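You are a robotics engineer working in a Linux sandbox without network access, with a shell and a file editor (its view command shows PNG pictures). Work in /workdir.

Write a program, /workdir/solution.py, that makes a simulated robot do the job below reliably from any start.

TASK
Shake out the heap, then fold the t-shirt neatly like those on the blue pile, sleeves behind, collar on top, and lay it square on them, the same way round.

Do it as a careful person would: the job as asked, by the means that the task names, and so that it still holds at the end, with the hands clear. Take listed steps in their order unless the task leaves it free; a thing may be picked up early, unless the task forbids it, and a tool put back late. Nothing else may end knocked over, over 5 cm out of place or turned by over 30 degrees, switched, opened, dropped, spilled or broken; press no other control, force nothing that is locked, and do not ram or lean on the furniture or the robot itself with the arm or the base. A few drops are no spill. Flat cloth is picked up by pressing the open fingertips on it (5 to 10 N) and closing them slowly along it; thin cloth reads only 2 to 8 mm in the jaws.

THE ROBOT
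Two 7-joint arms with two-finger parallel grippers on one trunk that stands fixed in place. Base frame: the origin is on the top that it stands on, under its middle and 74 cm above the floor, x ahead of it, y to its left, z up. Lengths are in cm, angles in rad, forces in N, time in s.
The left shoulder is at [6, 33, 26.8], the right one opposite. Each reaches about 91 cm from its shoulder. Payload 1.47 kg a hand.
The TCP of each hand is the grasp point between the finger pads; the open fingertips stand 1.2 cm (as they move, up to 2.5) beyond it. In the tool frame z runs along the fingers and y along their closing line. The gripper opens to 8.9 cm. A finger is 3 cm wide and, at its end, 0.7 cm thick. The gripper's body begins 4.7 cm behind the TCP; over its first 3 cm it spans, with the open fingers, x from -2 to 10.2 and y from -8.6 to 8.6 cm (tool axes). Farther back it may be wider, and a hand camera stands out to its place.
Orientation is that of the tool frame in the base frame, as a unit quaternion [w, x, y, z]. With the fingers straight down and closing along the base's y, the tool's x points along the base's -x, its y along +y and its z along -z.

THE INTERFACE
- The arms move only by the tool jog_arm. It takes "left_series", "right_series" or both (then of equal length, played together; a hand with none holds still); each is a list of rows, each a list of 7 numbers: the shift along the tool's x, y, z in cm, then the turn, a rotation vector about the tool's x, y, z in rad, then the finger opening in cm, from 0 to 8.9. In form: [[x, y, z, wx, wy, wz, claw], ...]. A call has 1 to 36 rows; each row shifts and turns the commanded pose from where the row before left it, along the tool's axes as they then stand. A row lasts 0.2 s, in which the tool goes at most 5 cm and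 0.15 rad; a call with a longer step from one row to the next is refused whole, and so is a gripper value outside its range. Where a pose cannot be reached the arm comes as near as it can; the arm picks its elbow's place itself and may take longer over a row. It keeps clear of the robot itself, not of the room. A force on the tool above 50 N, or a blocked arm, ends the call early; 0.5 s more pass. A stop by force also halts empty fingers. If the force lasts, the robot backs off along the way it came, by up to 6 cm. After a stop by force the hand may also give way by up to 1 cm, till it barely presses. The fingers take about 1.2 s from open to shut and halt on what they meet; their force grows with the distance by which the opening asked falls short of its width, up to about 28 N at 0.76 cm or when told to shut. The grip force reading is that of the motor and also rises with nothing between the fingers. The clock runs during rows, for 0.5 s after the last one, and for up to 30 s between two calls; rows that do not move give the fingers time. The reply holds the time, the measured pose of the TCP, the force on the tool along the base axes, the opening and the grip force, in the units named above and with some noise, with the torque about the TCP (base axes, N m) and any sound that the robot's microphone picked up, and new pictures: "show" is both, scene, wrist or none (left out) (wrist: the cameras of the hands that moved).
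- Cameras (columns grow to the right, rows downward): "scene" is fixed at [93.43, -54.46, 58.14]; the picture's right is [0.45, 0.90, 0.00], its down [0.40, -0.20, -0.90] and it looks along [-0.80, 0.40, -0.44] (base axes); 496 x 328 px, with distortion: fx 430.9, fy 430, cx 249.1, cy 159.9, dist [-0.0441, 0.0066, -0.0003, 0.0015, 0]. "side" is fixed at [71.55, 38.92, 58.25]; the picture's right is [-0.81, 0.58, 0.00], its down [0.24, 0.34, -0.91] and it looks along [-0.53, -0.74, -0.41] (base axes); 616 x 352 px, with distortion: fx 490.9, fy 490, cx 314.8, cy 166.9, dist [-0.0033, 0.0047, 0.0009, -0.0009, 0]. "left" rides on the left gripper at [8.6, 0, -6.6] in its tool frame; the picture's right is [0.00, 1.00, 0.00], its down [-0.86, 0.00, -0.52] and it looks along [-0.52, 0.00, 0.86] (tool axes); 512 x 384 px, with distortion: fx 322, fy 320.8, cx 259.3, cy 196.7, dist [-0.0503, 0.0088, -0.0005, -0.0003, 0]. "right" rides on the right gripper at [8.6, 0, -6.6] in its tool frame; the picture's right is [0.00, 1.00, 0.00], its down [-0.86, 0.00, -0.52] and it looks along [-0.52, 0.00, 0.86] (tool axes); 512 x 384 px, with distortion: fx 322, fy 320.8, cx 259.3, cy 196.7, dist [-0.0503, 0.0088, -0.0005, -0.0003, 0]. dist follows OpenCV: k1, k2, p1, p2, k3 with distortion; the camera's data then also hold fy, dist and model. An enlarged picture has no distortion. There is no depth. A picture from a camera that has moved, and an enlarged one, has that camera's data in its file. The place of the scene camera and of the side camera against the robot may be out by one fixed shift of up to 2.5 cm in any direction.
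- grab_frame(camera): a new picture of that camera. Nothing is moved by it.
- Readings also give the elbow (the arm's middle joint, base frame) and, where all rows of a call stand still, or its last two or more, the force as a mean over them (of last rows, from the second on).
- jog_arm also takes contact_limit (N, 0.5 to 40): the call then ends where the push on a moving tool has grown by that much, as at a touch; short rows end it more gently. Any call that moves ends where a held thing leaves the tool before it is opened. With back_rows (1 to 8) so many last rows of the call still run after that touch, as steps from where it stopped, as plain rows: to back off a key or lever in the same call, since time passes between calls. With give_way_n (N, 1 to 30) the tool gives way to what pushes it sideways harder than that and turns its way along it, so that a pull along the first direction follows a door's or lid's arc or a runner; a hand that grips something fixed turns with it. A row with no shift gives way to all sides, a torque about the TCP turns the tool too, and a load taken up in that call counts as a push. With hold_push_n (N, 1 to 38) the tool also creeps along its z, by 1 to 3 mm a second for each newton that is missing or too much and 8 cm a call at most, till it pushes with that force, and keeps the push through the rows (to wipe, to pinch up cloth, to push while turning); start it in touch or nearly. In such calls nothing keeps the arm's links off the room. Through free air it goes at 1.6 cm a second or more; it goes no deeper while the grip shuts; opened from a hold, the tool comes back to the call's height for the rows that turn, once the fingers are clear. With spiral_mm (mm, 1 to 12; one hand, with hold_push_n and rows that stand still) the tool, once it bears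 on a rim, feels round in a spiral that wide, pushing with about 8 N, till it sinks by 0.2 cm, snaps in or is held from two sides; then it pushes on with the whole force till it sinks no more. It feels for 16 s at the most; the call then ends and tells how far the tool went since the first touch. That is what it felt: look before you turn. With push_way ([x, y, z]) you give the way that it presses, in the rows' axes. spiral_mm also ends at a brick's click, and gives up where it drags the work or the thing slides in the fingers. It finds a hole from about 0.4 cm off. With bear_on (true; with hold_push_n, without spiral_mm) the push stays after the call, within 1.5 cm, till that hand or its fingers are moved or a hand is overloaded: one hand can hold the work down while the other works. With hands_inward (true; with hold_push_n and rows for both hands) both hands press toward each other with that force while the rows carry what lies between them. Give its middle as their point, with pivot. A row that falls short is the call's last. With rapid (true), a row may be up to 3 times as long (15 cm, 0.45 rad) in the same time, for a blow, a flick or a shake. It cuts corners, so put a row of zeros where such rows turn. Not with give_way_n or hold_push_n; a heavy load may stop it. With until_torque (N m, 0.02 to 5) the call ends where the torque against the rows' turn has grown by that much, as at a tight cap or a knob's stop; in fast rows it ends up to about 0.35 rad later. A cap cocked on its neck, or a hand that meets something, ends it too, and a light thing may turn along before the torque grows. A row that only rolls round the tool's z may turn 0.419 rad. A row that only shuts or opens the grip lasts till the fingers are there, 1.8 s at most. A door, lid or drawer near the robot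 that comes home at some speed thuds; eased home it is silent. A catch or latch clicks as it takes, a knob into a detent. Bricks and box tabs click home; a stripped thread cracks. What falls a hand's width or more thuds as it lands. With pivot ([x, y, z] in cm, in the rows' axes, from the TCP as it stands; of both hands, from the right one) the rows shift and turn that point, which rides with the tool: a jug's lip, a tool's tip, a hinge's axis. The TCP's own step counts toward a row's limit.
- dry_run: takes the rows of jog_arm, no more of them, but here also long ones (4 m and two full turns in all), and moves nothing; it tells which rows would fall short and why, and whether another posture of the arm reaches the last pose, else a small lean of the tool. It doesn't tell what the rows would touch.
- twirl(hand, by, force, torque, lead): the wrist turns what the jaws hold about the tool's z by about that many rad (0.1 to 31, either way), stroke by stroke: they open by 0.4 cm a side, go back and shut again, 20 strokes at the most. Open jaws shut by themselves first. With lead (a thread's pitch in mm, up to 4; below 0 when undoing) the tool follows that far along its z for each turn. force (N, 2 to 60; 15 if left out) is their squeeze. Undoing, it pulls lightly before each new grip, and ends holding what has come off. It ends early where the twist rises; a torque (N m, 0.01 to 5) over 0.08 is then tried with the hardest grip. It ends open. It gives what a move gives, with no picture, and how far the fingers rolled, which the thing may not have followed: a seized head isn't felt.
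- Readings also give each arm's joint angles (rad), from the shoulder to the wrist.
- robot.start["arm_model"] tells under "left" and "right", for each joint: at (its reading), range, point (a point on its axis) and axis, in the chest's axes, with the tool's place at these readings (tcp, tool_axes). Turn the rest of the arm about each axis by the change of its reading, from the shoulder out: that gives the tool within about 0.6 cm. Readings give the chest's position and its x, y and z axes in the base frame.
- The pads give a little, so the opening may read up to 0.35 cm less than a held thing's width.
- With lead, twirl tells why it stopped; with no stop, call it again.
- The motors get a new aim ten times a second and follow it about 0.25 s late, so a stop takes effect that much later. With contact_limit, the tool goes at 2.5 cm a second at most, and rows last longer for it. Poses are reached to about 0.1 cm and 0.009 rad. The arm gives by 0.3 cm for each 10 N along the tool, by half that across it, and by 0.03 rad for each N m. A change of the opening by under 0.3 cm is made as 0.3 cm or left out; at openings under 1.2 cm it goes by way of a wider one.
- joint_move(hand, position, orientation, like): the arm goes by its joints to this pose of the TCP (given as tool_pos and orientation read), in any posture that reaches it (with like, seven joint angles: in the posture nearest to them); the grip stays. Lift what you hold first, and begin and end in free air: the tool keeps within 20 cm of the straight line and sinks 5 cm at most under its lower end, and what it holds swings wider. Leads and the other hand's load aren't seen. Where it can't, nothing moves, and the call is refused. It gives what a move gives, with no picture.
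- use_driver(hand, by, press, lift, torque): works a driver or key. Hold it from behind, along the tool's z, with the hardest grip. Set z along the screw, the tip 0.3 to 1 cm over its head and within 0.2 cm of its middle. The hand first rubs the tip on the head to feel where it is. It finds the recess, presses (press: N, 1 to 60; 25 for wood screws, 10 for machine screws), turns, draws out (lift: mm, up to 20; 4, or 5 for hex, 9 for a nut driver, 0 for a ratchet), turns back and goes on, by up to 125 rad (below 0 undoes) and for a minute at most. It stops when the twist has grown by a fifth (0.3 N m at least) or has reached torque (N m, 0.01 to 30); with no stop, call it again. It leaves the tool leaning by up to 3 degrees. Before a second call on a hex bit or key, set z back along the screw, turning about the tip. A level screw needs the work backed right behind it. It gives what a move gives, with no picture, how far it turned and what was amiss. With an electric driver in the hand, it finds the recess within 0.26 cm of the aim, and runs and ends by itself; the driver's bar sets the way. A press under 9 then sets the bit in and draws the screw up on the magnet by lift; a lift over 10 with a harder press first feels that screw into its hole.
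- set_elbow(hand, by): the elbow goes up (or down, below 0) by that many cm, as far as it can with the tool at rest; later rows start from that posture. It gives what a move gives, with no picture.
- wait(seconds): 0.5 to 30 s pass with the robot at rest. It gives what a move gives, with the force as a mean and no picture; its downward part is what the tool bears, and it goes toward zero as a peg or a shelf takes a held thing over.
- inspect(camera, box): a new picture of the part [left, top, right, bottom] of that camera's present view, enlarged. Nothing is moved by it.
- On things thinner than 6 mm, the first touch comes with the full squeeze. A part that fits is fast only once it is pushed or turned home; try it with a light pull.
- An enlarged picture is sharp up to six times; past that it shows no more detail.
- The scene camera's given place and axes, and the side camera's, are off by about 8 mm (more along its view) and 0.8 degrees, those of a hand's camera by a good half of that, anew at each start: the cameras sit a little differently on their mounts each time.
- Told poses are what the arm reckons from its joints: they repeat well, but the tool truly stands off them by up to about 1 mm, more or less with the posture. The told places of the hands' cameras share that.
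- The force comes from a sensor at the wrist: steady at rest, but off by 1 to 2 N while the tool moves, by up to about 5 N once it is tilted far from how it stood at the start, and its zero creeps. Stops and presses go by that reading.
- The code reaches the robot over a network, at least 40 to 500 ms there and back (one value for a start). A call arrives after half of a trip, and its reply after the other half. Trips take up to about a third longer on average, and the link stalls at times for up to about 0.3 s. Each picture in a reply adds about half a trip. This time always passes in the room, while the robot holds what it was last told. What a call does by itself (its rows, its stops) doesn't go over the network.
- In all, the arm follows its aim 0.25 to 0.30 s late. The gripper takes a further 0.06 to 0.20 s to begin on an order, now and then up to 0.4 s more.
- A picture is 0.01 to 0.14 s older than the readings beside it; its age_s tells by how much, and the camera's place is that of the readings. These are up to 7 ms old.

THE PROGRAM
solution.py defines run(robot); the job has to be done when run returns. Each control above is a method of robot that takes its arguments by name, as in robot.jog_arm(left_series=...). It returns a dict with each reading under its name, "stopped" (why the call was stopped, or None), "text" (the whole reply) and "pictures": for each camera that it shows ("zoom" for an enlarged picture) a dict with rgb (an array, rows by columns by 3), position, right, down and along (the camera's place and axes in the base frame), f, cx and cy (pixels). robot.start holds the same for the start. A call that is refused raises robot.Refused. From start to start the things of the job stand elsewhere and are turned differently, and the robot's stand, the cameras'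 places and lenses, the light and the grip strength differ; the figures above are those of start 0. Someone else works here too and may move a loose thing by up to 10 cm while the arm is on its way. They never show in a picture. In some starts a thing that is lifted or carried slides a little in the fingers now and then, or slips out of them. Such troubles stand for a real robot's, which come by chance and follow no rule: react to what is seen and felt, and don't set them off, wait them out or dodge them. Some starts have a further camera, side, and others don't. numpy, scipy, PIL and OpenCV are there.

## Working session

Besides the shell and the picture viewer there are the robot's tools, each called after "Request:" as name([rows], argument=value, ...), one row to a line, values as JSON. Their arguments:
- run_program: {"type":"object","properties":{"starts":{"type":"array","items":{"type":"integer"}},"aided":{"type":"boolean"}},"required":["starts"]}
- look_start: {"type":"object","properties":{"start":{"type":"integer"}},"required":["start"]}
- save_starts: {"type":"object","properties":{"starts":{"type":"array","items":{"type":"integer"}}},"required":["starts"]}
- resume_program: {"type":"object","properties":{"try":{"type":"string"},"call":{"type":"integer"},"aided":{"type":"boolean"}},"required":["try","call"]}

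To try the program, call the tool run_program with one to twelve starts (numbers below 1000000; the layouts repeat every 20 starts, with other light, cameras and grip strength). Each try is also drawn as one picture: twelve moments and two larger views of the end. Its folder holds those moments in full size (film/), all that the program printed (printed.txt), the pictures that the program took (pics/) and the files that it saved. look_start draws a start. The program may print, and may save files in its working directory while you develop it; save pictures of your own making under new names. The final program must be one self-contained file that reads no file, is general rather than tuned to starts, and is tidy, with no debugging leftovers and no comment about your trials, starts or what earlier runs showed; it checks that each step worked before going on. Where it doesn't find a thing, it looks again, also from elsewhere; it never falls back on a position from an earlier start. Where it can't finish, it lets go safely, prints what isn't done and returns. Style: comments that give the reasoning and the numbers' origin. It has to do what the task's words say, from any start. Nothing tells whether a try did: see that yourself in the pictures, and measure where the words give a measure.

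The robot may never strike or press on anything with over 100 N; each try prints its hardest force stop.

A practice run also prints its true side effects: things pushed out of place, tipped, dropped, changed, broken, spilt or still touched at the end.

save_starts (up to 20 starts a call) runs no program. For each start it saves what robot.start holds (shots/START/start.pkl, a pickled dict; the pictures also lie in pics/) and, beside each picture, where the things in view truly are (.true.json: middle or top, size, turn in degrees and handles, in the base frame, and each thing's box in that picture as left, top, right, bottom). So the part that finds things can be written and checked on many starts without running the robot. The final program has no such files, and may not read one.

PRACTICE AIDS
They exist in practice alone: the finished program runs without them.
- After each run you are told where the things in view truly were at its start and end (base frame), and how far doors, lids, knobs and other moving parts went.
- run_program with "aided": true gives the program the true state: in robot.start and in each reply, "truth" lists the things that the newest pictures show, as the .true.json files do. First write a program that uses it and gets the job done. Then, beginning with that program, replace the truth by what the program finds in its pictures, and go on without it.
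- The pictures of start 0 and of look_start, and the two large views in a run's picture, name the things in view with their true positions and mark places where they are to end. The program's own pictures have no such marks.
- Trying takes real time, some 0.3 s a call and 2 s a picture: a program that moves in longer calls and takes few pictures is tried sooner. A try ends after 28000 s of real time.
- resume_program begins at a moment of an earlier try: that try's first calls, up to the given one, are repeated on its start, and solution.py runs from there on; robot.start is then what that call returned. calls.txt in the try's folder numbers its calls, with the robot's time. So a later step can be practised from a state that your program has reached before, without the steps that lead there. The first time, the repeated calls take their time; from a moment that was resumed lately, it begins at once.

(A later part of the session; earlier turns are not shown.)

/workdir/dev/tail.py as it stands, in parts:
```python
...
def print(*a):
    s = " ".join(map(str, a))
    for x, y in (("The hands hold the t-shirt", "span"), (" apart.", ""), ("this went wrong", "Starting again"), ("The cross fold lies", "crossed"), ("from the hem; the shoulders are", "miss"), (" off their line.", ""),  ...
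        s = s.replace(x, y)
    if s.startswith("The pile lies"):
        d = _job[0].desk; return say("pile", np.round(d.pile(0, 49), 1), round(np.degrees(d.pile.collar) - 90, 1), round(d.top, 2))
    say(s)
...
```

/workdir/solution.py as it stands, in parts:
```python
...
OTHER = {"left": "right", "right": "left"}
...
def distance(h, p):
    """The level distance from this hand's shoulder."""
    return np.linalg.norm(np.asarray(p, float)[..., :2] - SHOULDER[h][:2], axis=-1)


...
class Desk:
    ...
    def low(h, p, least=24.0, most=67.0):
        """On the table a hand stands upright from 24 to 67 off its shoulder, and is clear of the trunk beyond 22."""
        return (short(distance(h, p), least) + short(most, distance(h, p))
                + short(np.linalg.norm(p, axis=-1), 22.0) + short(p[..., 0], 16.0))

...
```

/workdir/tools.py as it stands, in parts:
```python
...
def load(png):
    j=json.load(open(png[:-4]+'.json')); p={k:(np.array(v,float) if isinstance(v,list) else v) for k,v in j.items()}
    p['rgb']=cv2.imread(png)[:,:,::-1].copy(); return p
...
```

```bash
cd /workdir/dev; sed -n 1,290p m/4_job.py
```

```text
# ---------------------------------------------------------------------------------------------------- The job

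# A pinch gathers as much cloth as the fingers are open. The small one takes little of a corner; the deep one makes
# a pleat high enough to reach through the four layers of the crossed t-shirt.
PINCH, DEEP_PINCH = 4.5, 7.0
# The hem is pinched this far in from its edge, so that both fingers stand on it.
HEM_INSET = 3.2
# How far the lowest point hangs under each kind of hold: the pattern's longest way from there.
DEPTH = {"sleeve": 77.0, "hem": 68.0, "body": 62.0}
# Two sets of views, each of which takes in the table, and a place for each hand out of the other's way.
LOOKOUTS = [{"right": eye_at([44, -30, 66], 0.0), "left": eye_at([44, 12, 62], 1.2)},
            {"right": eye_at([48, -24, 64], 0.4), "left": eye_at([50, 16, 60], 0.9)}]
ASIDE = {"right": eye_at([40, -52, 52], 0.3), "left": to([52, 22, 36], 0.0, claw=OPEN)}
# The job takes about 280 s in one go. No new attempt begins after three times that, or after this many.
PATIENCE, ATTEMPTS = 850.0, 10


class Job(Arms):
    def __init__(self, robot):
        super().__init__(robot)
        self.desk = None
        self.lookouts = list(LOOKOUTS)
        self.view_yaw = 0.0     # the left hand's turn for looking at the pile
        self.keeper = "left"    # the hand that holds on if a step fails, or that is to pick up next
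        self.grip = {}          # what each hand holds, as a key of DEPTH
        self.square = {}        # each hand's yaw at which its hold lies untwisted between the hands
        self.wish = None        # where the sleeve lies that belongs in the keeper, if that is known
        self.crossed = False    # the keeper holds a corner that belongs in the other hand
        self.misses = 0         # how often the shaking out has begun from the present hold
        self.on_pile = False

    # Looking

    def look(self, h, at, height, yaw=None, z=0.3, **other):
        """A view from above at. Near its shoulder the left hand turns aside from the lamp, and the right one stays
        36 out and looks back. The other hand may be given an aim for the same time."""
        if yaw is None:
            yaw = outward(h, at)
            if h == "left":
                yaw = max(yaw, 1.3 - 0.09 * max(0.0, distance(h, at) - 48))
        ahead = max(0.0, 36.0 - distance(h, at)) * (h == "right")
        self.go({h: eye_at(lift3(at + ahead * heading(yaw), height), yaw, np.arctan2(ahead, height)), **other})
        self.untwist(h)
        return TopView(self.snap(h), z)

    def overview(self):
        for h, aim in self.lookouts[0].items():
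            self.swing(h, aim)
        if min(self.claw.values()) < 8.5:
            self.go({h: to(claw=OPEN) for h in HANDS})
        return [TopView(self.snap(h), 1.5) for h in HANDS]

    def not_found(self, what):
        """The next attempt looks from elsewhere."""
        self.lookouts.reverse()
        raise Trouble(what + " is not in view")

    def feel(self, at):
        """The height of what lies at this point, by a light touch; there is no depth in the pictures."""
        self.go({"left": to(lift3(at, 12), claw=PINCH)})
        self.go({"left": to(lift3(at, 2.5)), "v": 0.5}, contact_limit=2.5)
        height = self.pos("left")[2] - tip_reach(PINCH)
        self.go({"left": to(self.pos("left") + 9 * UP)})
        return height

    def survey(self):
        """Finds the table and the pile: of the blue things on the table, the one with a folded t-shirt's outline.
        The collar's two peaks tell its ends apart. Gives the overview."""
        views = self.overview()
        table = table_top(views)
        if table is None:
            self.not_found("the table")
        found = []
        for mask in blobs((views[0].blue | views[1].blue) & grown(table, 8.0), 600):
            long_way = np.linalg.eigh(np.cov(GRID[mask].T))[1][:, 1]
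            for up in (long_way, -long_way):
                guess = Place(GRID[mask].mean(0) + 16 * up, angle(up))
                found.append(fit(mask, np.zeros_like(mask), PILE, guess, 5.0, 0.5))
        if not found:
            self.not_found("the pile")
        pile = min(found, key=lambda f: f[1])[0]
        self.view_yaw = outward("left", pile(0, 48)) + 1.4
        pic = self.look("left", pile(0, 48), 52, self.view_yaw).pic
        top = self.feel(pile(0, 48))
        view = TopView(pic, top)
        pile, miss = min((fit(view.blue, ~view.seen, PILE, guess, 4.0, 0.15) for guess in
                          (pile, Place(pile(0, 32), pile.collar + np.pi))), key=lambda f: f[1])
        if top < 1.0 or miss > 1.2:
            self.not_found("the pile")
        self.desk = Desk(table, pile, top)
        print("The pile lies at (%.1f, %.1f), %.1f high, its collar toward %.1f degrees."
              % (*pile(0, 49), top, np.degrees(pile.collar) % 360))
        return views

    # Taking hold

    def pinch(self, spots, part, wide=PINCH, heaped=1.4):
        """Presses with 6 N and shuts slowly; spots maps hands to (place, yaw). True if each of them then holds cloth.
        The fingers come down fast to what may be heaped on the pile, then by touch to just over the face beneath."""
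        reach = tip_reach(wide)
        above, layers = self.desk.top + reach + heaped, 0.6 + 0.16 * (wide - PINCH)
        self.go({h: to(lift3(p, above + 9), yaw, claw=wide) for h, (p, yaw) in spots.items()},
                {**{h: to(lift3(p, above)) for h, (p, _) in spots.items()}, "v": 3})
        self.go({**{h: to(lift3(p, self.desk.floor(p) + reach + layers)) for h, (p, _) in spots.items()}, "v": 0.5},
                contact_limit=6)
        self.go(*[{h: to(claw=opening) for h in spots} for opening in (6.1, 5.2, 4.4, 3.6, 2.8, 2.0, 1.3, 0.0)
                  if opening < wide - 0.5], hold_push_n=6)
        self.grip.update({h: part for h in spots})
        if all(map(self.holds, spots)):
            return True
        self.release(list(spots))
        return False

    def level_spot(self, cloth, wish):
        """The point of the cloth nearest to wish where both fingers, 3 either side, stand at one height."""
        good = GRID[(depth_in(cloth) > 1.2) & (self.desk.level > 3.5)]
        far = np.linalg.norm(good - wish, axis=1)
        if not len(good) or far.min() > 8:
            raise Trouble("there is no level place to pinch the cloth")
        return good[np.argmin(far)]

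    def best_tip(self, cloth, hands, view=None):
        """The first tip that one of these hands can pinch: the longest, or that nearest to the wish. A tip at the
        picture's border is none. The right hand keeps to its own side, as the left one waits on the other."""
        found = tips(cloth)
        for tip in found if self.wish is None else sorted(found[:8], key=lambda tip: np.linalg.norm(tip - self.wish)):
            spot = tip - 2.0 * tip_way(cloth, tip)
            if sample(self.desk.level, spot) < 1.5 or view is not None and sample(depth_in(view.seen), tip) < 1.5:
                continue
            for h in hands:
                if self.desk.low(h, spot, 21, 78) < 4 and distance(OTHER[h], spot) > 19 and (h == "left" or spot[1] < 0):
                    return h, tip
        raise Trouble("no part of the t-shirt lies where it can be pinched")

    def find_heap(self, views):
        cloth = blobs(np.any([self.desk.shirt_in(view) for view in views], 0) & grown(self.desk.table, 4.0), 60)
        if not cloth:
            # It may have fallen on the pile, where its colour does not tell it apart; the pile then is higher.
            self.go({"right": ASIDE["right"]})
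            self.on_pile = self.feel(self.desk.pile(0, 48)) > self.desk.top + 0.6
            self.not_found("the t-shirt")
        return cloth[0]

    def take_from_table(self, views):
        """Picks a tip from afar, looks again from close by, and pinches it."""
        cloth = self.find_heap(views)
        h, tip = self.best_tip(cloth, (self.keeper, OTHER[self.keeper]))
        self.go({OTHER[h]: ASIDE[OTHER[h]]})
        view = self.look(h, 0.6 * tip + 0.4 * GRID[cloth].mean(0), 52, z=1.2)
        cloth = self.find_heap([view])
        _, tip = self.best_tip(cloth, [h], view)
        way = tip_way(cloth, tip)
        spot = self.level_spot(cloth, tip - 2.0 * way)
        # The fingers close across the tip, as far as the wrist turns; at full stretch it does not turn at all.
        turn = np.clip(wrap(angle(way) - outward(h, spot)), -2.4, 2.4) * (distance(h, spot) < 72)
        if not self.pinch({h: (spot, outward(h, spot) + turn)}, "sleeve"):
            raise Trouble("the fingers did not catch the cloth")
        self.crossed = h != self.keeper and self.wish is not None and np.linalg.norm(tip - self.wish) < 15
        self.keeper, self.wish, self.misses = h, None, 0
        self.go({h: to(lift3((spot + GRID[cloth].mean(0)) / 2, 25))})

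    def take_from_pile(self):
        """Takes back a t-shirt that does not lie well: by its shoulder, or else wherever it lies."""
        self.go({"right": ASIDE["right"]})
        self.keeper, self.on_pile, self.crossed, self.misses = "left", False, False, 0
        spots = self.desk.pile.of([(9, 55), (0, 46), (-8, 55), (0, 37)])
        if not any(self.pinch({"left": (p, outward("left", p))}, "body", heaped=6.0) for p in spots):
            raise Trouble("the fingers did not catch the cloth")
        self.go({"left": to(self.pos("left") + 20 * UP)})

    def find_corner(self, h, near, out, within):
        """The cloth's farthest point along out, if it lies within that reach of near; the second look is from
        higher up. The left hand looks from its own side, because the right arm holds the cloth close by."""
        for height in (46, 56):
            view = self.look(h, near + (0, 8 * (h == "left")), height, z=0.7)
            cloth = self.desk.shirt_in(view)
            points = GRID[cloth & (np.linalg.norm(GRID - near, axis=-1) < within)]
            if len(points) < 100:
                continue
            tip = points[np.argmax(points @ out)]
            if np.linalg.norm(tip - near) < within - 1 and sample(depth_in(view.seen), tip) > 1.5:
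                return tip, cloth
        return None, None

    def take_corner(self, h, part, near, out, within):
        """Pinches that corner, a second time farther in if need be. False if there is none to take."""
        for inset in (2.2, 3.2):
            tip, cloth = self.find_corner(h, near, out, within)
            if tip is None:
                return False
            way = tip_way(cloth, tip)
            spot = self.level_spot(cloth, tip - inset * way)
            if distance(OTHER[h], spot) < 24 or np.linalg.norm(spot - self.pos(OTHER[h])[:2]) < 16:
                return False
            # The corner will be turned to point away from the other hand; that turn is centred in the wrist's range.
            turn = np.clip(wrap(SIDE[h] * np.pi / 2 - angle(way)), -1.8, 1.8)
            self.square[h] = easy_yaw(h, spot, angle(way) + turn / 2) + turn / 2
            if self.pinch({h: (spot, self.square[h] - turn)}, part):
                return True
        raise Trouble("the fingers did not catch the cloth")

    # Shaking out

    def pair(self, q, hands, s, z):
        """Aims for the hands at s along the track q; hands maps each to its place to the left of it."""
        return {h: to(lift3(q.beyond(u, s), z), self.square[h] + wrap(q.collar - np.pi), way=q.up)
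                for h, u in hands.items()}

    def offsets(self, q):
        return {h: (self.pos(h)[:2] - q.neck) @ (q.beyond(1, 0) - q.neck) for h in HANDS}

    def take_lowest(self):
        """The keeper lifts the t-shirt clear, shakes it and lays it down lowest corner first; the other hand takes
        that. If no corner shows, the cloth hung shorter than its hold suggests, and is laid again from lower."""
        h, part = self.keeper, self.grip[self.keeper]
        q = self.desk.for_tip(h)
        at, way = q.beyond(0, -2), -q.up
        yaw = outward(h, at) + wrap(angle(way) - outward(h, at)) / 2
        self.go({OTHER[h]: ASIDE[OTHER[h]], h: to(lift3(at, max(self.pos(h)[2], 55)), yaw, way=way)},
                {h: to(lift3(at, DEPTH["sleeve"] + 11), way=way)})
        self.square[h] = -SIDE[h] * np.pi / 2
        self.shake([h], nod=0.0)
        for depth in DEPTH[part] - np.array([0, 15]):
            # Down as fast as along, so the cloth neither heaps nor drags; then aside, to make room for the other hand.
            lay = [{h: to(lift3(q.beyond(SIDE[h] * u, s), depth - down), way=way), "v": 3}
                   for u, s, down in ((0, -4, -5), (0, 14, 13), (17, 26, 34))]
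            self.go({**lay[0], "calm": True, "n": 7}, *lay[1:])
            if self.take_corner(OTHER[h], "body" if part == "hem" else "hem", q.neck, q.up, 19):
                return
            self.go({OTHER[h]: ASIDE[OTHER[h]]})
        raise Trouble("the lowest corner is not in view")

    def hold_out(self):
        """Lifts the t-shirt clear in both hands, draws it taut and shakes it. The span tells what they hold: 40 to 46
        for the hem, 47 to 57 for one side, 62 to 69 for both sleeves, and up to 80 for the diagonal."""
        self.go({h: to(lift3(self.pos(h), 20)) for h in HANDS if self.pos(h)[2] < 20},
                self.pair(self.desk.for_holding(), {h: 18 * s for h, s in SIDE.items()}, 0, NECK + 4))
        # 2.7 N is more than the t-shirt weighs, and more than the sensor is off by in motion.
        span = self.stretch(86, 2.7)
        print("The hands hold the t-shirt %.1f apart." % span)
        self.shake(HANDS)
        return span

    def lay_out(self, q, hands, ends, most, least, dropping):
        """Lays down what hangs between most and least under both hands, and lets go with one. Till all of it touches
        the way is steep, so that its lowest part lands near the track's start however deep it hangs."""
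        steep = (most - least) / 3.5
        last = self.pair(q, ends, LAID - 2, max(least - 23, 18))
        last[dropping] = self.pair(q, ends, LAID, 11)[dropping]
        self.glide(self.pair(q, hands, -steep, most + 4))
        self.go({**self.pair(q, hands, -steep, most + 1), "v": 3}, {**self.pair(q, hands, 0, least + 1), "v": 3},
                {**self.pair(q, hands, 16, least - 14), "v": 3.5}, {**last, "v": 3.5})
        self.keeper = OTHER[dropping]
        self.release([dropping])

    def take_partner(self, same_hand=False):
        """From a hold across the diagonal, takes the other sleeve to a sleeve, or the hem's other end to one of its
        ends: as a rule with the other hand. By the pattern that sleeve hangs 62 % of the span from the first, and
        that end 38 %; each hangs 37 to 52 deep and points a little away from the nearer hand."""
        span = self.hold_out()
        if self.grip[self.keeper] == "hem" and span > 68.5:
            # Only a sleeve's end is so far from the hem's.
            self.grip[OTHER[self.keeper]] = "sleeve"
        first = max(HANDS, key=lambda h: DEPTH[self.grip[h]])
        s, part, taker = SIDE[first], self.grip[first], first if same_hand else OTHER[first]
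        share, slant = (0.62, -s) if part == "sleeve" else (0.38, s)
        hands = {first: s * share * span, OTHER[first]: s * (1 - (1 - share) * span)}
        ends = {**hands, taker: 0}
        q = self.desk.for_corner(hands, ends, taker)
        self.lay_out(q, hands, ends, 52, 37, taker)
        if not self.take_corner(taker, part, q.beyond(3 * slant, 2), unit(q.beyond(0.3 * slant, -1) - q.neck), 24):
            raise Trouble("no corner came to lie apart")

    def find_hem(self, q):
        """The hem's place and a spot to pinch near each end. It is 48 long when flat, and bows a little when laid."""
        view = self.look("right", q.beyond(0, 4), 50, wrap(q.collar, np.pi))
        rim = near_edge(self.desk.shirt_in(view), q)
        hem = Place((rim[0] + rim[-1]) / 2, angle(rim[0] - rim[-1]) + np.pi / 2)
        length, bow = np.linalg.norm(rim[0] - rim[-1]), np.abs((rim - hem.neck) @ hem.up).max()
        if not 42 < length < 52 or bow > 4.5 or abs((hem.neck - q.neck) @ q.up) > 8:
            raise Trouble("the hem does not lie straight and as long as the t-shirt is wide")
        return hem, {h: self.edge_spot(h, rim[::s]) for h, s in SIDE.items()}

    def edge_spot(self, h, rim):
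        """The first place along the rim, from a finger's width off its corner, with bare table under both fingers."""
        for i in range(int(2.5 * PX), int(12 * PX)):
            along = angle(rim[i + int(5 * PX)] - rim[i - int(1.5 * PX)])
            spot = rim[i] + HEM_INSET * heading(along + SIDE[h] * np.pi / 2)
```

```bash
cd /workdir/dev; sed -n 291,560p m/4_job.py
```

```text
            if sample(self.desk.free, spot) > 3.0 and distance(h, spot) > 19:
                return spot, along
        raise Trouble("there is no level place to pinch the hem")

    def take_hem(self, span):
        """From both sleeves, under which the hem hangs level at 56, to the hem's ends. The left hand holds on till
        the hem has been seen to lie well. Gives how far the hands' middle is to the left of the hem's."""
        hands, ends = ({h: s * u for h, s in SIDE.items()} for u in ((span - 1) / 2, 17))
        q = self.desk.for_hem(hands, ends)
        self.lay_out(q, hands, ends, 57, 55, "right")
        hem, spots = self.find_hem(q)
        self.go({"left": self.pair(q, ends, LAID, 11)["left"], "v": 3.5})
        self.release(["left"])
        self.wish = q.beyond(ends["left"], LAID)
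        for again in (False, True):
            self.go({"left": dict(ASIDE["left"], yaw=-np.pi / 2)})
            self.untwist("left")
            if again:
                hem, spots = self.find_hem(q)
            if self.pinch(spots, "hem"):
                self.square, self.wish, self.misses = {h: -s * np.pi / 2 for h, s in SIDE.items()}, None, 0
                return np.mean(list(self.offsets(hem).values()))
        raise Trouble("the fingers did not catch the hem")

    def pass_on(self):
        self.release([self.keeper])
        self.keeper, self.misses = OTHER[self.keeper], 1

    def shake_out(self):
        """From the keeper's hold to both hands at the hem's ends. Gives their places along it, and the length of the
        t-shirt that is taken up in them."""
        self.misses += 1
        if self.crossed:
            # From the wrong sleeve the t-shirt would end face down, so this hand changes to the other one.
            self.take_lowest()
            self.take_partner(same_hand=True)
            self.crossed = False
            self.pass_on()
        elif self.grip[self.keeper] == "body" or self.misses > 2:
            # Whatever is held, the lowest point is a corner.
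            self.take_lowest()
            self.pass_on()
        self.take_lowest()
        self.take_partner()
        span, middle, taken = self.hold_out(), 0.0, 3.0
        if span > 58:
            # The pleat's crest lies 1.3 beyond the spot, toward the collar, once the cloth hangs from it.
            middle, taken = self.take_hem(span), HEM_INSET + 1.3
            span = self.hold_out()
        if not 38 < span < 48.5:
            raise Trouble("the hands do not hold the two ends of the hem")
        return {h: middle + s * (span - 1.0) / 2 for h, s in SIDE.items()}, taken

    # Folding

    def take_fold_line(self, hands, taken):
        """Lays the t-shirt down, collar toward the robot, and pinches it near both ends of the cross fold's line.
        That line is measured off from the hands. The table is too short for the whole length: the shoulders may
        lie in folds and the hem beyond the edge, so one hand always holds on. Gives the track."""
        q = self.desk.for_fold_line()
        end = {h: dict(aim, p=lift3(aim["p"], self.desk.floor(aim["p"], 10.0) + 4.5))
               for h, aim in self.pair(q, hands, NECK - taken, 0).items()}
        self.glide(self.pair(q, hands, 16, NECK + 6))
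        self.go({**self.pair(q, hands, 20, 36), "v": 3}, {**self.pair(q, hands, 48, self.desk.top + 6), "v": 3},
                {**end, "v": 2})
        spots = {}
        for h, s in SIDE.items():
            held = self.pos(h) + tip_reach(0.0) * self.rot(h)[:, 2]
            # 0.3 of the length goes into the cloth's rise to the fingertips.
            along = (q.neck - held[:2]) @ q.up - (FOLD - taken - 0.3)
            line = [q.beyond(s * u, along) for u in np.arange(20.5, 14, -0.5)]
            line = [p for p in line if sample(self.desk.level, p) > 3.0]
            if not line:
                raise Trouble("there is no level place to pinch the fold's line")
            spots[h] = (line[0], wrap(q.collar, np.pi) - s * np.pi / 2)
        for h in sorted(HANDS, key=lambda h: -sample(self.desk.inside, self.pos(h))):
            # A taut hem can stay hooked on an open finger. So the hand leaves toward the cloth's middle, which
            # slackens it both ways, and with its fingers pointing there.
            slack = unit(q.beyond(-SIDE[h], -1) - q.neck)
            back = self.pos(h) + lift3(4 * slack, 0.0)
            self.go({h: to(back, claw=4.0), "n": 3}, {"n": 2},
                    {h: to(back + lift3(8 * slack, 10.0), lean=0.6 * slack), "v": 3}, {"n": 2})
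            if not any(self.pinch({h: spots[h]}, "body") for _ in range(2)):
                raise Trouble("the fingers did not catch the fold's line")
        return q

    def cross_fold(self, lying):
        """Lifts the fold's line, so that both halves hang side by side, shakes them smooth and lays them down with
        the collar's half on top. Gives where the t-shirt should then lie."""
        q = self.desk.for_cross_fold()
        hands = self.offsets(lying)
        self.go({**self.pair(lying, hands, NECK - FOLD, 16), "v": 3}, self.pair(lying, hands, 22, 54))
        more = self.stretch(self.span() + 4, 1.5) - (hands["left"] - hands["right"]) - 0.6
        self.shake(HANDS)
        hands = {h: u + SIDE[h] * more / 2 for h, u in hands.items()}
        end = {h: dict(aim, p=lift3(aim["p"], self.desk.floor(aim["p"], 4.0) + 3.4))
               for h, aim in self.pair(q, hands, NECK - FOLD, 0).items()}
        # The collar hangs 36 deep. From there on the hands go along as fast as down.
        self.glide(self.pair(q, hands, -3, 41))
        self.go({**self.pair(q, hands, -3, 36), "v": 2}, {**self.pair(q, hands, 2, 31), "v": 2},
                {**self.pair(q, hands, 28, self.desk.top + 4), "v": 3})
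        self.go({**end, "v": 0.5}, contact_limit=6)
        # Should it not lie well, the right hand begins again with the sleeve on its side.
        self.keeper, self.wish = "right", q(-34, 54)
        self.release(HANDS)
        return q

    def find_pile_again(self, q):
        """Someone may have moved the pile. The t-shirt at q hides part of it, so a shift under 2 is not believed."""
        desk = self.desk
        view = self.look("left", desk.pile(0, 48), 52, self.view_yaw, desk.top, right=ASIDE["right"])
        shirt = grown(hull(q.of([(u, v) for u in (-37, 37) for v in (FOLD - 4, 68)])), 1.0)
        pile, _ = fit(view.blue, shirt | grown(~view.seen, 1.0), PILE, desk.pile, 11.0, 0.3)
        if np.linalg.norm(pile.of(PILE) - desk.pile.of(PILE), axis=1).max() > 2.0:
            print("The pile has been moved to (%.1f, %.1f)." % tuple(pile(0, 49)))
            self.desk = Desk(desk.table, pile, desk.top)

    def take_side(self, q):
        """Checks the cross fold, and pinches the line of the outer side fold at both ends: under the shoulder, where
        the hem lies beneath too, and by the cross fold. Gives where the t-shirt lies, and each hand's v."""
        near = self.desk.near_hand()
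        for _ in range(2):
            view = self.look("left", q(-4, 48), 52, self.view_yaw, 0.5)
            cloth = self.desk.shirt_in(view)
            crease, half = straight_edge(cloth, Place(q(0, FOLD), q.collar - np.pi))
            # The long crease gives the turn better than the collar does, so the fit may leave it by little.
            guess = Place(q.neck, crease.collar + np.pi) if half > 10 else q
            q, miss = fit(cloth, self.desk.unsure(view), top_edge(14.0), guess, 5.0, 0.05)
            fold = NECK - (crease.neck - q(-HALF, NECK)) @ crease.up
            print("The cross fold lies %.1f from the hem; the shoulders are %.2f off their line." % (fold, miss))
            if miss > 0.6:
                raise Trouble("the shoulders do not lie flat")
            if neckline(view, q) is None:
                self.keeper = "left"
                raise Trouble("the back lies on top")
            # The task allows 2.5; the rest is for the picture's error.
            if abs(fold - FOLD) > 2.0:
                raise Trouble("the cross fold is not where the pile has it")
            grips = {near: 55.5, OTHER[near]: fold + 2.2}
            spots = {h: (q(-HALF, v), easy_yaw(h, q(-HALF, v), q.collar - np.pi, 2 * np.pi)) for h, v in grips.items()}
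            if self.pinch(spots, "body", DEEP_PINCH):
                self.wish = None
                return q, grips
        raise Trouble("the fingers did not catch the cloth")

    def lay_on_pile(self, lying, grips):
        """Makes both side folds in one lay. Under the pinched line hang the near sleeve, and before it the body with
        the far sleeve. That sleeve and 10 cm of the body are laid toward the pile's far edge; there the hands turn
        back, and the rest of the body comes to lie over both sleeves."""
        near, pile, top = self.desk.near_hand(), self.desk.pile, self.desk.top
        # An error in the cross fold is shared between both ends.
        shift = (FOLD + 3.2 - grips[OTHER[near]]) / 2

        def line(q, u, z, leans=(0.0, 0.0), v=4.5):
            """Both hands' fingertips on the line u of q at height z, 0.3 outward each to keep it taut."""
            leg = {"v": v}
            for h, least in zip(HANDS, leans):
                at = lift3(q(u, grips[h] + (q is pile) * shift + (0.3 if h == near else -0.3)), z)
                yaw, lean = wrap(q.collar - np.pi), reaching(h, at + 2 * UP, least * q.across, q.across)
                leg[h] = to(at - tip_reach(0.0) * hand_frame(yaw, lean)[:, 2], yaw, lean, way=q.across)
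            return leg

        # Leaning keeps the right wrist low and behind, out of the left arm's way.
        under = (0.0, 0.6 * (near == "right"))
        self.go(line(lying, -12, 9.5, v=2.5), line(lying, 0, 32, v=3.5), line(lying, 0, 54.5),
                line(pile, -6.3, top + 49.5, under, 3.5), {"n": 6})
        # The far sleeve's end hangs 45.3 under the fingertips, and the far fold's line 25. The hanging cloth touches
        # down about 3 behind the hands. They end 2.7 inside the near edge, which the opening pleat then reaches.
        self.go(line(pile, -6.3, top + 45.3, under, 2), line(pile, 17.9, top + 25.0, (0.2, 1.2), 3), {"n": 2},
                line(pile, -4.6, top + 4.4, (0.7, 0.7), 3), line(pile, -11.5, top + 0.9, (0.7, 0.7), 2))
        self.on_pile = True
        # The fingers open only a little and slide off along themselves, so as not to lift the edge.
        back = {h: self.pos(h) - 6 * self.rot(h)[:, 2] for h in HANDS}
        self.go({h: to(claw=2.5) for h in HANDS}, {**{h: to(back[h], lean=self.lean(h)) for h in HANDS}, "v": 1.5},
                {h: to(back[h] + 14 * UP, lean=self.lean(h)) for h in HANDS})
        self.go({"right": to([34, -30, 38], 0.0), "left": to(self.pos("left") + 12 * UP)}, {"right": ASIDE["right"]})

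    def lies_neatly(self):
        """Whether the neckline is on top where the pile has its own, and no cloth is far outside the pile's top
        face. That face lies 0.4 inside the folds, which is added to the 2.5 of the task, less 0.2 for errors."""
        desk, pile = self.desk, self.desk.pile

        def sticks_out(view, where):
            parts = [part for part in blobs(opened(view.blue, 0.5), 30) if desk.off_pile[part].min() < 3.0]
            return max((desk.off_pile[part & where].max(initial=0.0) for part in parts), default=0.0)

        view = self.look("left", pile(0, 48), 52, self.view_yaw, desk.top + 1.5)
        off, out = neckline(view, pile), sticks_out(view, view.seen)
        if off is None or np.abs(off).max() > 2.3 or out > 2.7:
            return False
        # What hangs over the table's edge behind the pile shows only from beyond it.
        beyond = pile(0, 21)
        h = min(HANDS, key=lambda h: distance(h, beyond))
        view = self.look(h, beyond, 38, outward(h, beyond), 0.0, **{OTHER[h]: ASIDE[OTHER[h]]})
        out = max(out, sticks_out(view, (GRID - pile(0, 32)) @ pile.up < 0))
        self.go({h: ASIDE[h]})
        print("The collar lies %.1f across and %.1f along from the pile's; the edges are within %.1f." % (*off, out))
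        return out <= 2.7

    # The whole

    def settle(self):
        """Leaves one hand holding at most: the keeper, if it still does. Free hands go aside."""
        if not self.holds(self.keeper) and self.holds(OTHER[self.keeper]):
            self.keeper = OTHER[self.keeper]
        free = [h for h in HANDS if h != self.keeper or not self.holds(h)]
        low = [h for h in free if self.claw[h] == 0.0 or self.pos(h)[2] < 20]
        if low:
            self.release(low)
        self.go({h: ASIDE[h] for h in free})
        for h in free:
            self.untwist(h)

    def attempt(self):
        if self.desk is None:
            self.take_from_table(self.survey())
        elif self.on_pile and not self.holds(self.keeper):
            if self.lies_neatly():
                return
            self.take_from_pile()
        elif not self.holds(self.keeper):
            self.take_from_table(self.overview())
        self.on_pile = False
        crossed = self.cross_fold(self.take_fold_line(*self.shake_out()))
        self.find_pile_again(crossed)
        self.lay_on_pile(*self.take_side(crossed))
        if not self.lies_neatly():
            raise Trouble("the t-shirt does not lie neatly on the pile")

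    def let_go(self):
        """Lowers what is held onto the table where that has most room, and clears the hands."""
        self.settle()
        h = self.keeper
        if self.holds(h):
            room = self.desk.free - self.desk.low(h, GRID, 28, 62)
            spot = GRID.reshape(-1, 2)[np.argmax(room)]
            self.go({h: to(lift3(spot, 60), outward(h, spot))}, {h: to(lift3(spot, 18)), "v": 2.5})
            self.release([h])
            self.go({h: ASIDE[h]})


def run(robot):
    job = Job(robot)
    for number in range(ATTEMPTS):
        try:
            if number:
                job.settle()
            job.attempt()
            print("Done: the t-shirt lies folded on the pile.")
            return
        except Trouble as trouble:
            print("At %.0f s this went wrong: %s." % (job.last["t"], trouble))
        if job.last["t"] > PATIENCE:
            break
    try:
        job.let_go()
    except Trouble as trouble:
        print("The hands open where they are: %s." % trouble)
        robot.jog_arm(**{h + "_series": [[0, 0, 0, 0, 0, 0, OPEN]] for h in HANDS})
    print("Not done: the t-shirt is %s." % ("on the pile, but not neatly" if job.on_pile else "not folded and piled"))
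```

```bash
cd /workdir; ls runs | awk -F_start '{a[$1]=a[$1]" "$2} END{for(k in a) print k":"a[k]}' | sort; nproc; awk 'length>120{print FILENAME": "FNR}' dev/m/*.py
```

```text
002: 1
003: 1 2 3 5 6 7
004: 0 1 12 14 15 17 19 2 4 5 8 9
005: 0 1 12 2 5 9
006: 9
007: 0 1 5 9
008: 12 8 9
009: 12 8 9
010: 0 1 12 14 15 17 19 2 5 6 8 9
011: 5
012: 12
013: 5
014: 0 1 12 14 15 17 19 2 5 6 8 9
016: 0 12 2 9
017: 2 9
018: 0 12 19 2 5 9
019: 5
020: 0 12 19 2 5 9
021: 0 12 19 2 5 9
022: 0 12 15 2 8 9
023: 0 12 15 2 8 9
024: 0 14 15 2 8 9
025: 0 14 15 2 5 9
2
dev/m/4_job.py: 133
```

```bash
cd /workdir/dev; python3 - <<'E'
p='m/4_job.py'; s=open(p).read()
old='''            for h in hands:
                if self.desk.low(h, spot, 21, 78) < 4 and distance(OTHER[h], spot) > 19 and (h == "left" or spot[1] < 0):
                    return h, tip
'''
new='''            for h in hands:
                own_side = h == "left" or spot[1] < 0
                if own_side and self.desk.low(h, spot, 21, 78) < 4 and distance(OTHER[h], spot) > 19:
                    return h, tip
'''
assert old in s; open(p,'w').write(s.replace(old,new))
E
awk 'length>120{print FILENAME": "FNR}' m/*.py; ./mk tail.py; python3 -c "import ast;ast.parse(open('../solution.py').read())"; python3 - <<'E'
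import pickle,glob,numpy as np
s=pickle.load(open(sorted(glob.glob('/workdir/shots/*/start.pkl'))[0],'rb'))
m=s['arm_model']['left']
print(m.keys() if isinstance(m,dict) else type(m))
js=m['joints'] if 'joints' in m else m
for j in (js if isinstance(js,list) else js.items()): print(j)
E
```

```text
dict_keys(['at', 'range', 'point', 'axis', 'slides', 'tcp', 'tool_axes'])
('at', [0.52028, 0.20019, 0.2234, 1.66033, -0.04573, 1.28613, -2.3897])
('range', [[-3.05433, 3.05433], [-2.02458, 2.05949], [-3.05433, 3.05433], [-0.05236, 3.15905], [-3.05433, 3.05433], [-1.65806, 3.10669], [-3.05433, 3.05433]])
('point', [[6.0, 33.0, 0.0], [6.0, 33.0, 0.0], [11.06, 30.1, 28.72], [14.83, 26.6, 27.7], [40.67, 2.92, 25.51], [40.67, 2.92, 25.51], [46.22, -2.28, 15.81]])
('axis', [[0.0, 0.0, -1.0], [0.4971, 0.8677, 0.0], [-0.1726, 0.0989, -0.98], [0.6731, 0.7383, -0.0441], [-0.7008, 0.6557, 0.2809], [0.6832, 0.7303, -0.0001], [0.0001, 0.0001, 1.0]])
('slides', [False, False, False, False, False, False, False])
('tcp', [46.21, -2.28, 0.83])
('tool_axes', [[-1.0, 0.0002, 0.0001], [0.0002, 1.0, -0.0001], [-0.0001, -0.0001, -1.0]])
```

Request:
run_program(starts=[14,4,3,10,13,16], aided=true)

```text
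start 14: the program ran to its end; ended at 345 s after 98 calls; force stops 0; side effects: cook tee is still touched; picture: runs/026_start14/film.png
truly, at the start (base frame, cm): blue t-shirt middle [40.0, -33.3, 4.4], its own corners (two of the hem, then the upper outer ends) [[48.4, -37.8, 0.4], [38.1, -34.3, 0.2], [53.9, -27.0, 1.2], [42.4, -42.1, 0.1]], the middle of its top edge [32.6, -24.5, 0.4], 12% lying open; folded blue t-shirt middle [59.2, 1.3, 2.9], turned 50.0 degrees; folded blue t-shirt middle [57.4, 1.6, 0.9], turned 47.0 degrees
truly, at the end (base frame, cm): blue t-shirt middle [60.0, -8.2, 10.4], its own corners (two of the hem, then the upper outer ends) [[52.9, -4.8, 4.1], [61.5, 0.7, 9.1], [62.1, -4.7, 4.0], [54.4, -14.7, 1.2]], the middle of its top edge [56.2, 0.0, 17.3], 12% lying open; folded blue t-shirt middle [59.2, 1.3, 2.9], turned 50.0 degrees; folded blue t-shirt middle [57.4, 1.6, 0.9], turned 47.0 degrees

start 4: the program ran to its end; ended at 341 s after 101 calls; force stops 0; side effects: cook tee is still touched; picture: runs/026_start4/film.png
truly, at the start (base frame, cm): blue t-shirt middle [32.5, -26.3, 4.4], its own corners (two of the hem, then the upper outer ends) [[39.2, -33.0, 0.4], [30.3, -26.7, 0.2], [47.5, -24.1, 1.2], [32.3, -35.4, 0.1]], the middle of its top edge [27.8, -15.7, 0.4], 12% lying open; folded blue t-shirt middle [54.9, 5.8, 2.9], turned 48.0 degrees; folded blue t-shirt middle [53.3, 6.4, 0.9], turned 45.0 degrees
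truly, at the end (base frame, cm): blue t-shirt middle [55.8, -11.6, 5.1], its own corners (two of the hem, then the upper outer ends) [[30.4, -21.3, 1.3], [47.1, -12.2, 1.1], [55.7, -9.8, 6.1], [45.6, -19.1, 4.6]], the middle of its top edge [55.1, 4.2, 5.3], 21% lying open; folded blue t-shirt middle [53.3, 6.4, 0.9], turned 45.0 degrees; folded blue t-shirt middle [55.0, 5.8, 2.9], turned 48.0 degrees

start 3: the program ran to its end; ended at 305 s after 87 calls; force stops 0; side effects: none; picture: runs/026_start3/film.png
truly, at the start (base frame, cm): blue t-shirt middle [38.9, -11.1, 4.4], its own corners (two of the hem, then the upper outer ends) [[48.3, -12.1, 0.5], [37.4, -12.8, 0.2], [49.3, 0.0, 1.2], [44.4, -18.3, 0.1]], the middle of its top edge [28.6, -5.8, 0.4], 12% lying open; folded blue t-shirt middle [41.3, 28.9, 2.9], turned 92.0 degrees; folded blue t-shirt middle [39.6, 28.3, 0.9], turned 89.0 degrees
truly, at the end (base frame, cm): blue t-shirt middle [43.3, 29.2, 5.1], its own corners (two of the hem, then the upper outer ends) [[29.6, 28.4, 5.3], [28.6, 32.7, 4.1], [38.6, 27.4, 4.0], [38.6, 35.4, 4.9]], the middle of its top edge [26.1, 29.9, 4.4], 27% lying open; folded blue t-shirt middle [41.3, 28.9, 2.9], turned 92.0 degrees; folded blue t-shirt middle [39.6, 28.3, 0.9], turned 89.0 degrees

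start 10: the program ran to its end; ended at 293 s after 87 calls; force stops 0; side effects: none; picture: runs/026_start10/film.png
truly, at the start (base frame, cm): blue t-shirt middle [40.5, -11.5, 4.4], its own corners (two of the hem, then the upper outer ends) [[49.9, -12.4, 0.5], [39.1, -13.2, 0.2], [50.7, -0.3, 1.2], [46.2, -18.6, 0.1]], the middle of its top edge [30.2, -6.3, 0.4], 12% lying open; folded blue t-shirt middle [36.3, 28.0, 2.9], turned 90.0 degrees; folded blue t-shirt middle [34.6, 27.7, 0.9], turned 87.0 degrees
truly, at the end (base frame, cm): blue t-shirt middle [38.1, 29.0, 5.1], its own corners (two of the hem, then the upper outer ends) [[26.6, 28.6, 4.1], [25.0, 33.3, 4.5], [32.3, 25.9, 4.0], [33.7, 34.5, 4.9]], the middle of its top edge [19.4, 28.7, 4.1], 28% lying open; folded blue t-shirt middle [36.2, 28.0, 2.9], turned 90.0 degrees; folded blue t-shirt middle [34.5, 27.7, 0.9], turned 87.0 degrees

start 13: the program ran to its end; ended at 298 s after 87 calls; force stops 0; side effects: none; picture: runs/026_start13/film.png
truly, at the start (base frame, cm): blue t-shirt middle [47.5, -9.6, 4.4], its own corners (two of the hem, then the upper outer ends) [[56.7, -11.6, 0.5], [45.9, -11.1, 0.2], [59.0, 0.2, 1.2], [52.2, -17.4, 0.1]], the middle of its top edge [37.9, -3.2, 0.4], 12% lying open; folded blue t-shirt middle [40.4, 27.9, 2.9], turned 89.0 degrees; folded blue t-shirt middle [38.7, 27.7, 0.9], turned 87.0 degrees
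truly, at the end (base frame, cm): blue t-shirt middle [42.4, 28.3, 5.2], its own corners (two of the hem, then the upper outer ends) [[30.1, 28.4, 4.3], [28.6, 33.0, 4.1], [36.6, 25.9, 4.0], [37.0, 35.5, 4.9]], the middle of its top edge [24.3, 29.2, 4.1], 28% lying open; folded blue t-shirt middle [40.4, 27.9, 2.9], turned 89.0 degrees; folded blue t-shirt middle [38.7, 27.7, 0.9], turned 87.0 degrees

start 16: the program ran to its end; ended at 289 s after 87 calls; force stops 0; side effects: none; picture: runs/026_start16/film.png
truly, at the start (base frame, cm): blue t-shirt middle [44.0, -10.9, 4.4], its own corners (two of the hem, then the upper outer ends) [[52.8, -7.5, 0.5], [43.5, -13.0, 0.2], [48.3, 3.7, 1.2], [52.2, -14.8, 0.1]], the middle of its top edge [32.4, -10.7, 0.4], 12% lying open; folded blue t-shirt middle [42.9, 28.2, 2.9], turned 92.0 degrees; folded blue t-shirt middle [41.1, 27.6, 0.9], turned 89.0 degrees
truly, at the end (base frame, cm): blue t-shirt middle [45.3, 28.2, 5.3], its own corners (two of the hem, then the upper outer ends) [[30.5, 21.5, 5.0], [35.1, 23.8, 4.1], [39.9, 26.8, 4.2], [42.3, 33.2, 5.9]], the middle of its top edge [27.3, 28.7, 4.4], 27% lying open; folded blue t-shirt middle [42.9, 28.2, 2.9], turned 92.0 degrees; folded blue t-shirt middle [41.1, 27.6, 0.9], turned 89.0 degrees
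```

```bash
cd /workdir; ./lg 026 14 4 3 10 13 16
```

```text
== 14
22 pile [58.6 1.3] 49.4 3.86;41 pinched sleeve l 0.43;71 pinched hem r 0.49;87 span 73.9;122 pinched sleeve r 0.43;134 span 63.8;172 pinched hem l 0.36 r 0.36;180 span 44.5;212 pinched body l 0.32;225 pinched body r 0.36;261 crossed 29.2 miss 0.44;274 pinched body l 0.72 r 0.68;299 final [2.5 -0.25];299 At 299 s Starting again: the t-shirt does not lie neatly on the pile. | l [57,-2,42] o8.87 r [36,-53,42] o8.87 q3 -0.3 -0.7;305 final [2.5 -0.25];318 pinched body l 0.43;344 CRASH cap | l [61,-3,28] o0.36 r [50,-15,8] o4.48 q3 0.2 -0.0;
== 4
18 pile [55. 5.9] 47.7 3.95;34 pinched sleeve l 0.49;64 pinched hem r 0.49;78 span 75.6;108 pinched sleeve r 0.45;121 span 65.0;164 pinched hem l 0.49 r 0.49;172 span 43.5;197 pinched body l 0.32;216 pinched body r 0.49;248 crossed 29.1 miss 0.38;264 pinched body l 0.63 r 0.66;289 final [1.25 -0.75];289 At 290 s Starting again: the t-shirt does not lie neatly on the pile. | l [53,2,42] o8.86 r [36,-53,42] o8.89 q3 -0.2 -0.7;294 final [1.25 -0.75];309 pinched body l 0.49;338 pinched hem r 0.49;340 CRASH cap | l [61,-2,40] o3.95 r [33,-21,3] o0.49 q3 0.1 -0.2;
== 3
21 pile [41.8 28.7] 90.8 3.95;37 pinched sleeve l 0.64;71 pinched hem r 0.43;86 span 77.2;115 pinched sleeve r 0.41;127 span 64.6;177 pinched hem l 0.43 r 0.41;184 span 43.5;212 pinched body l 0.35;225 pinched body r 0.35;258 crossed 31.6 miss 0.33;272 pinched body r 0.67 l 0.64;297 final [-0.5 0.25];304 collar -0.5 across and 0.2 along out 0.3.;304 Done: the t-shirt lies folded on the pile.;
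== 10
19 pile [35.6 28.4] 88.8 3.9;40 pinched sleeve l 0.65;68 pinched hem r 0.43;83 span 76.6;115 pinched sleeve r 0.40;127 span 66.1;167 pinched hem l 0.43 r 0.40;174 span 43.9;200 pinched body l 0.40;216 pinched body r 0.43;249 crossed 28.9 miss 0.30;262 pinched body r 0.68 l 0.68;287 final [-0.5 1.25];293 collar -0.5 across and 1.2 along out 2.0.;293 Done: the t-shirt lies folded on the pile.;
== 13
20 pile [40. 28.] 88.4 3.95;39 pinched sleeve l 0.55;70 pinched hem r 0.55;86 span 76.0;118 pinched sleeve r 0.44;131 span 65.2;174 pinched hem l 0.40 r 0.48;181 span 44.2;209 pinched body l 0.35;220 pinched body r 0.44;253 crossed 29.6 miss 0.33;268 pinched body r 0.77 l 0.68;291 final [-0.5 0.75];297 collar -0.5 across and 0.8 along out 1.2.;297 Done: the t-shirt lies folded on the pile.;
== 16
19 pile [42.7 28.3] 90.7 3.91;32 pinched sleeve l 0.53;62 pinched hem r 0.40;77 span 75.9;107 pinched sleeve r 0.40;118 span 64.3;168 pinched hem l 0.40 r 0.35;176 span 45.3;201 pinched body r 0.35;213 pinched body l 0.35;246 crossed 31.6 miss 0.40;258 pinched body r 0.73 l 0.64;283 final [0. -1.];289 collar 0.0 across and -1.0 along out 2.0.;289 Done: the t-shirt lies folded on the pile.;
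```

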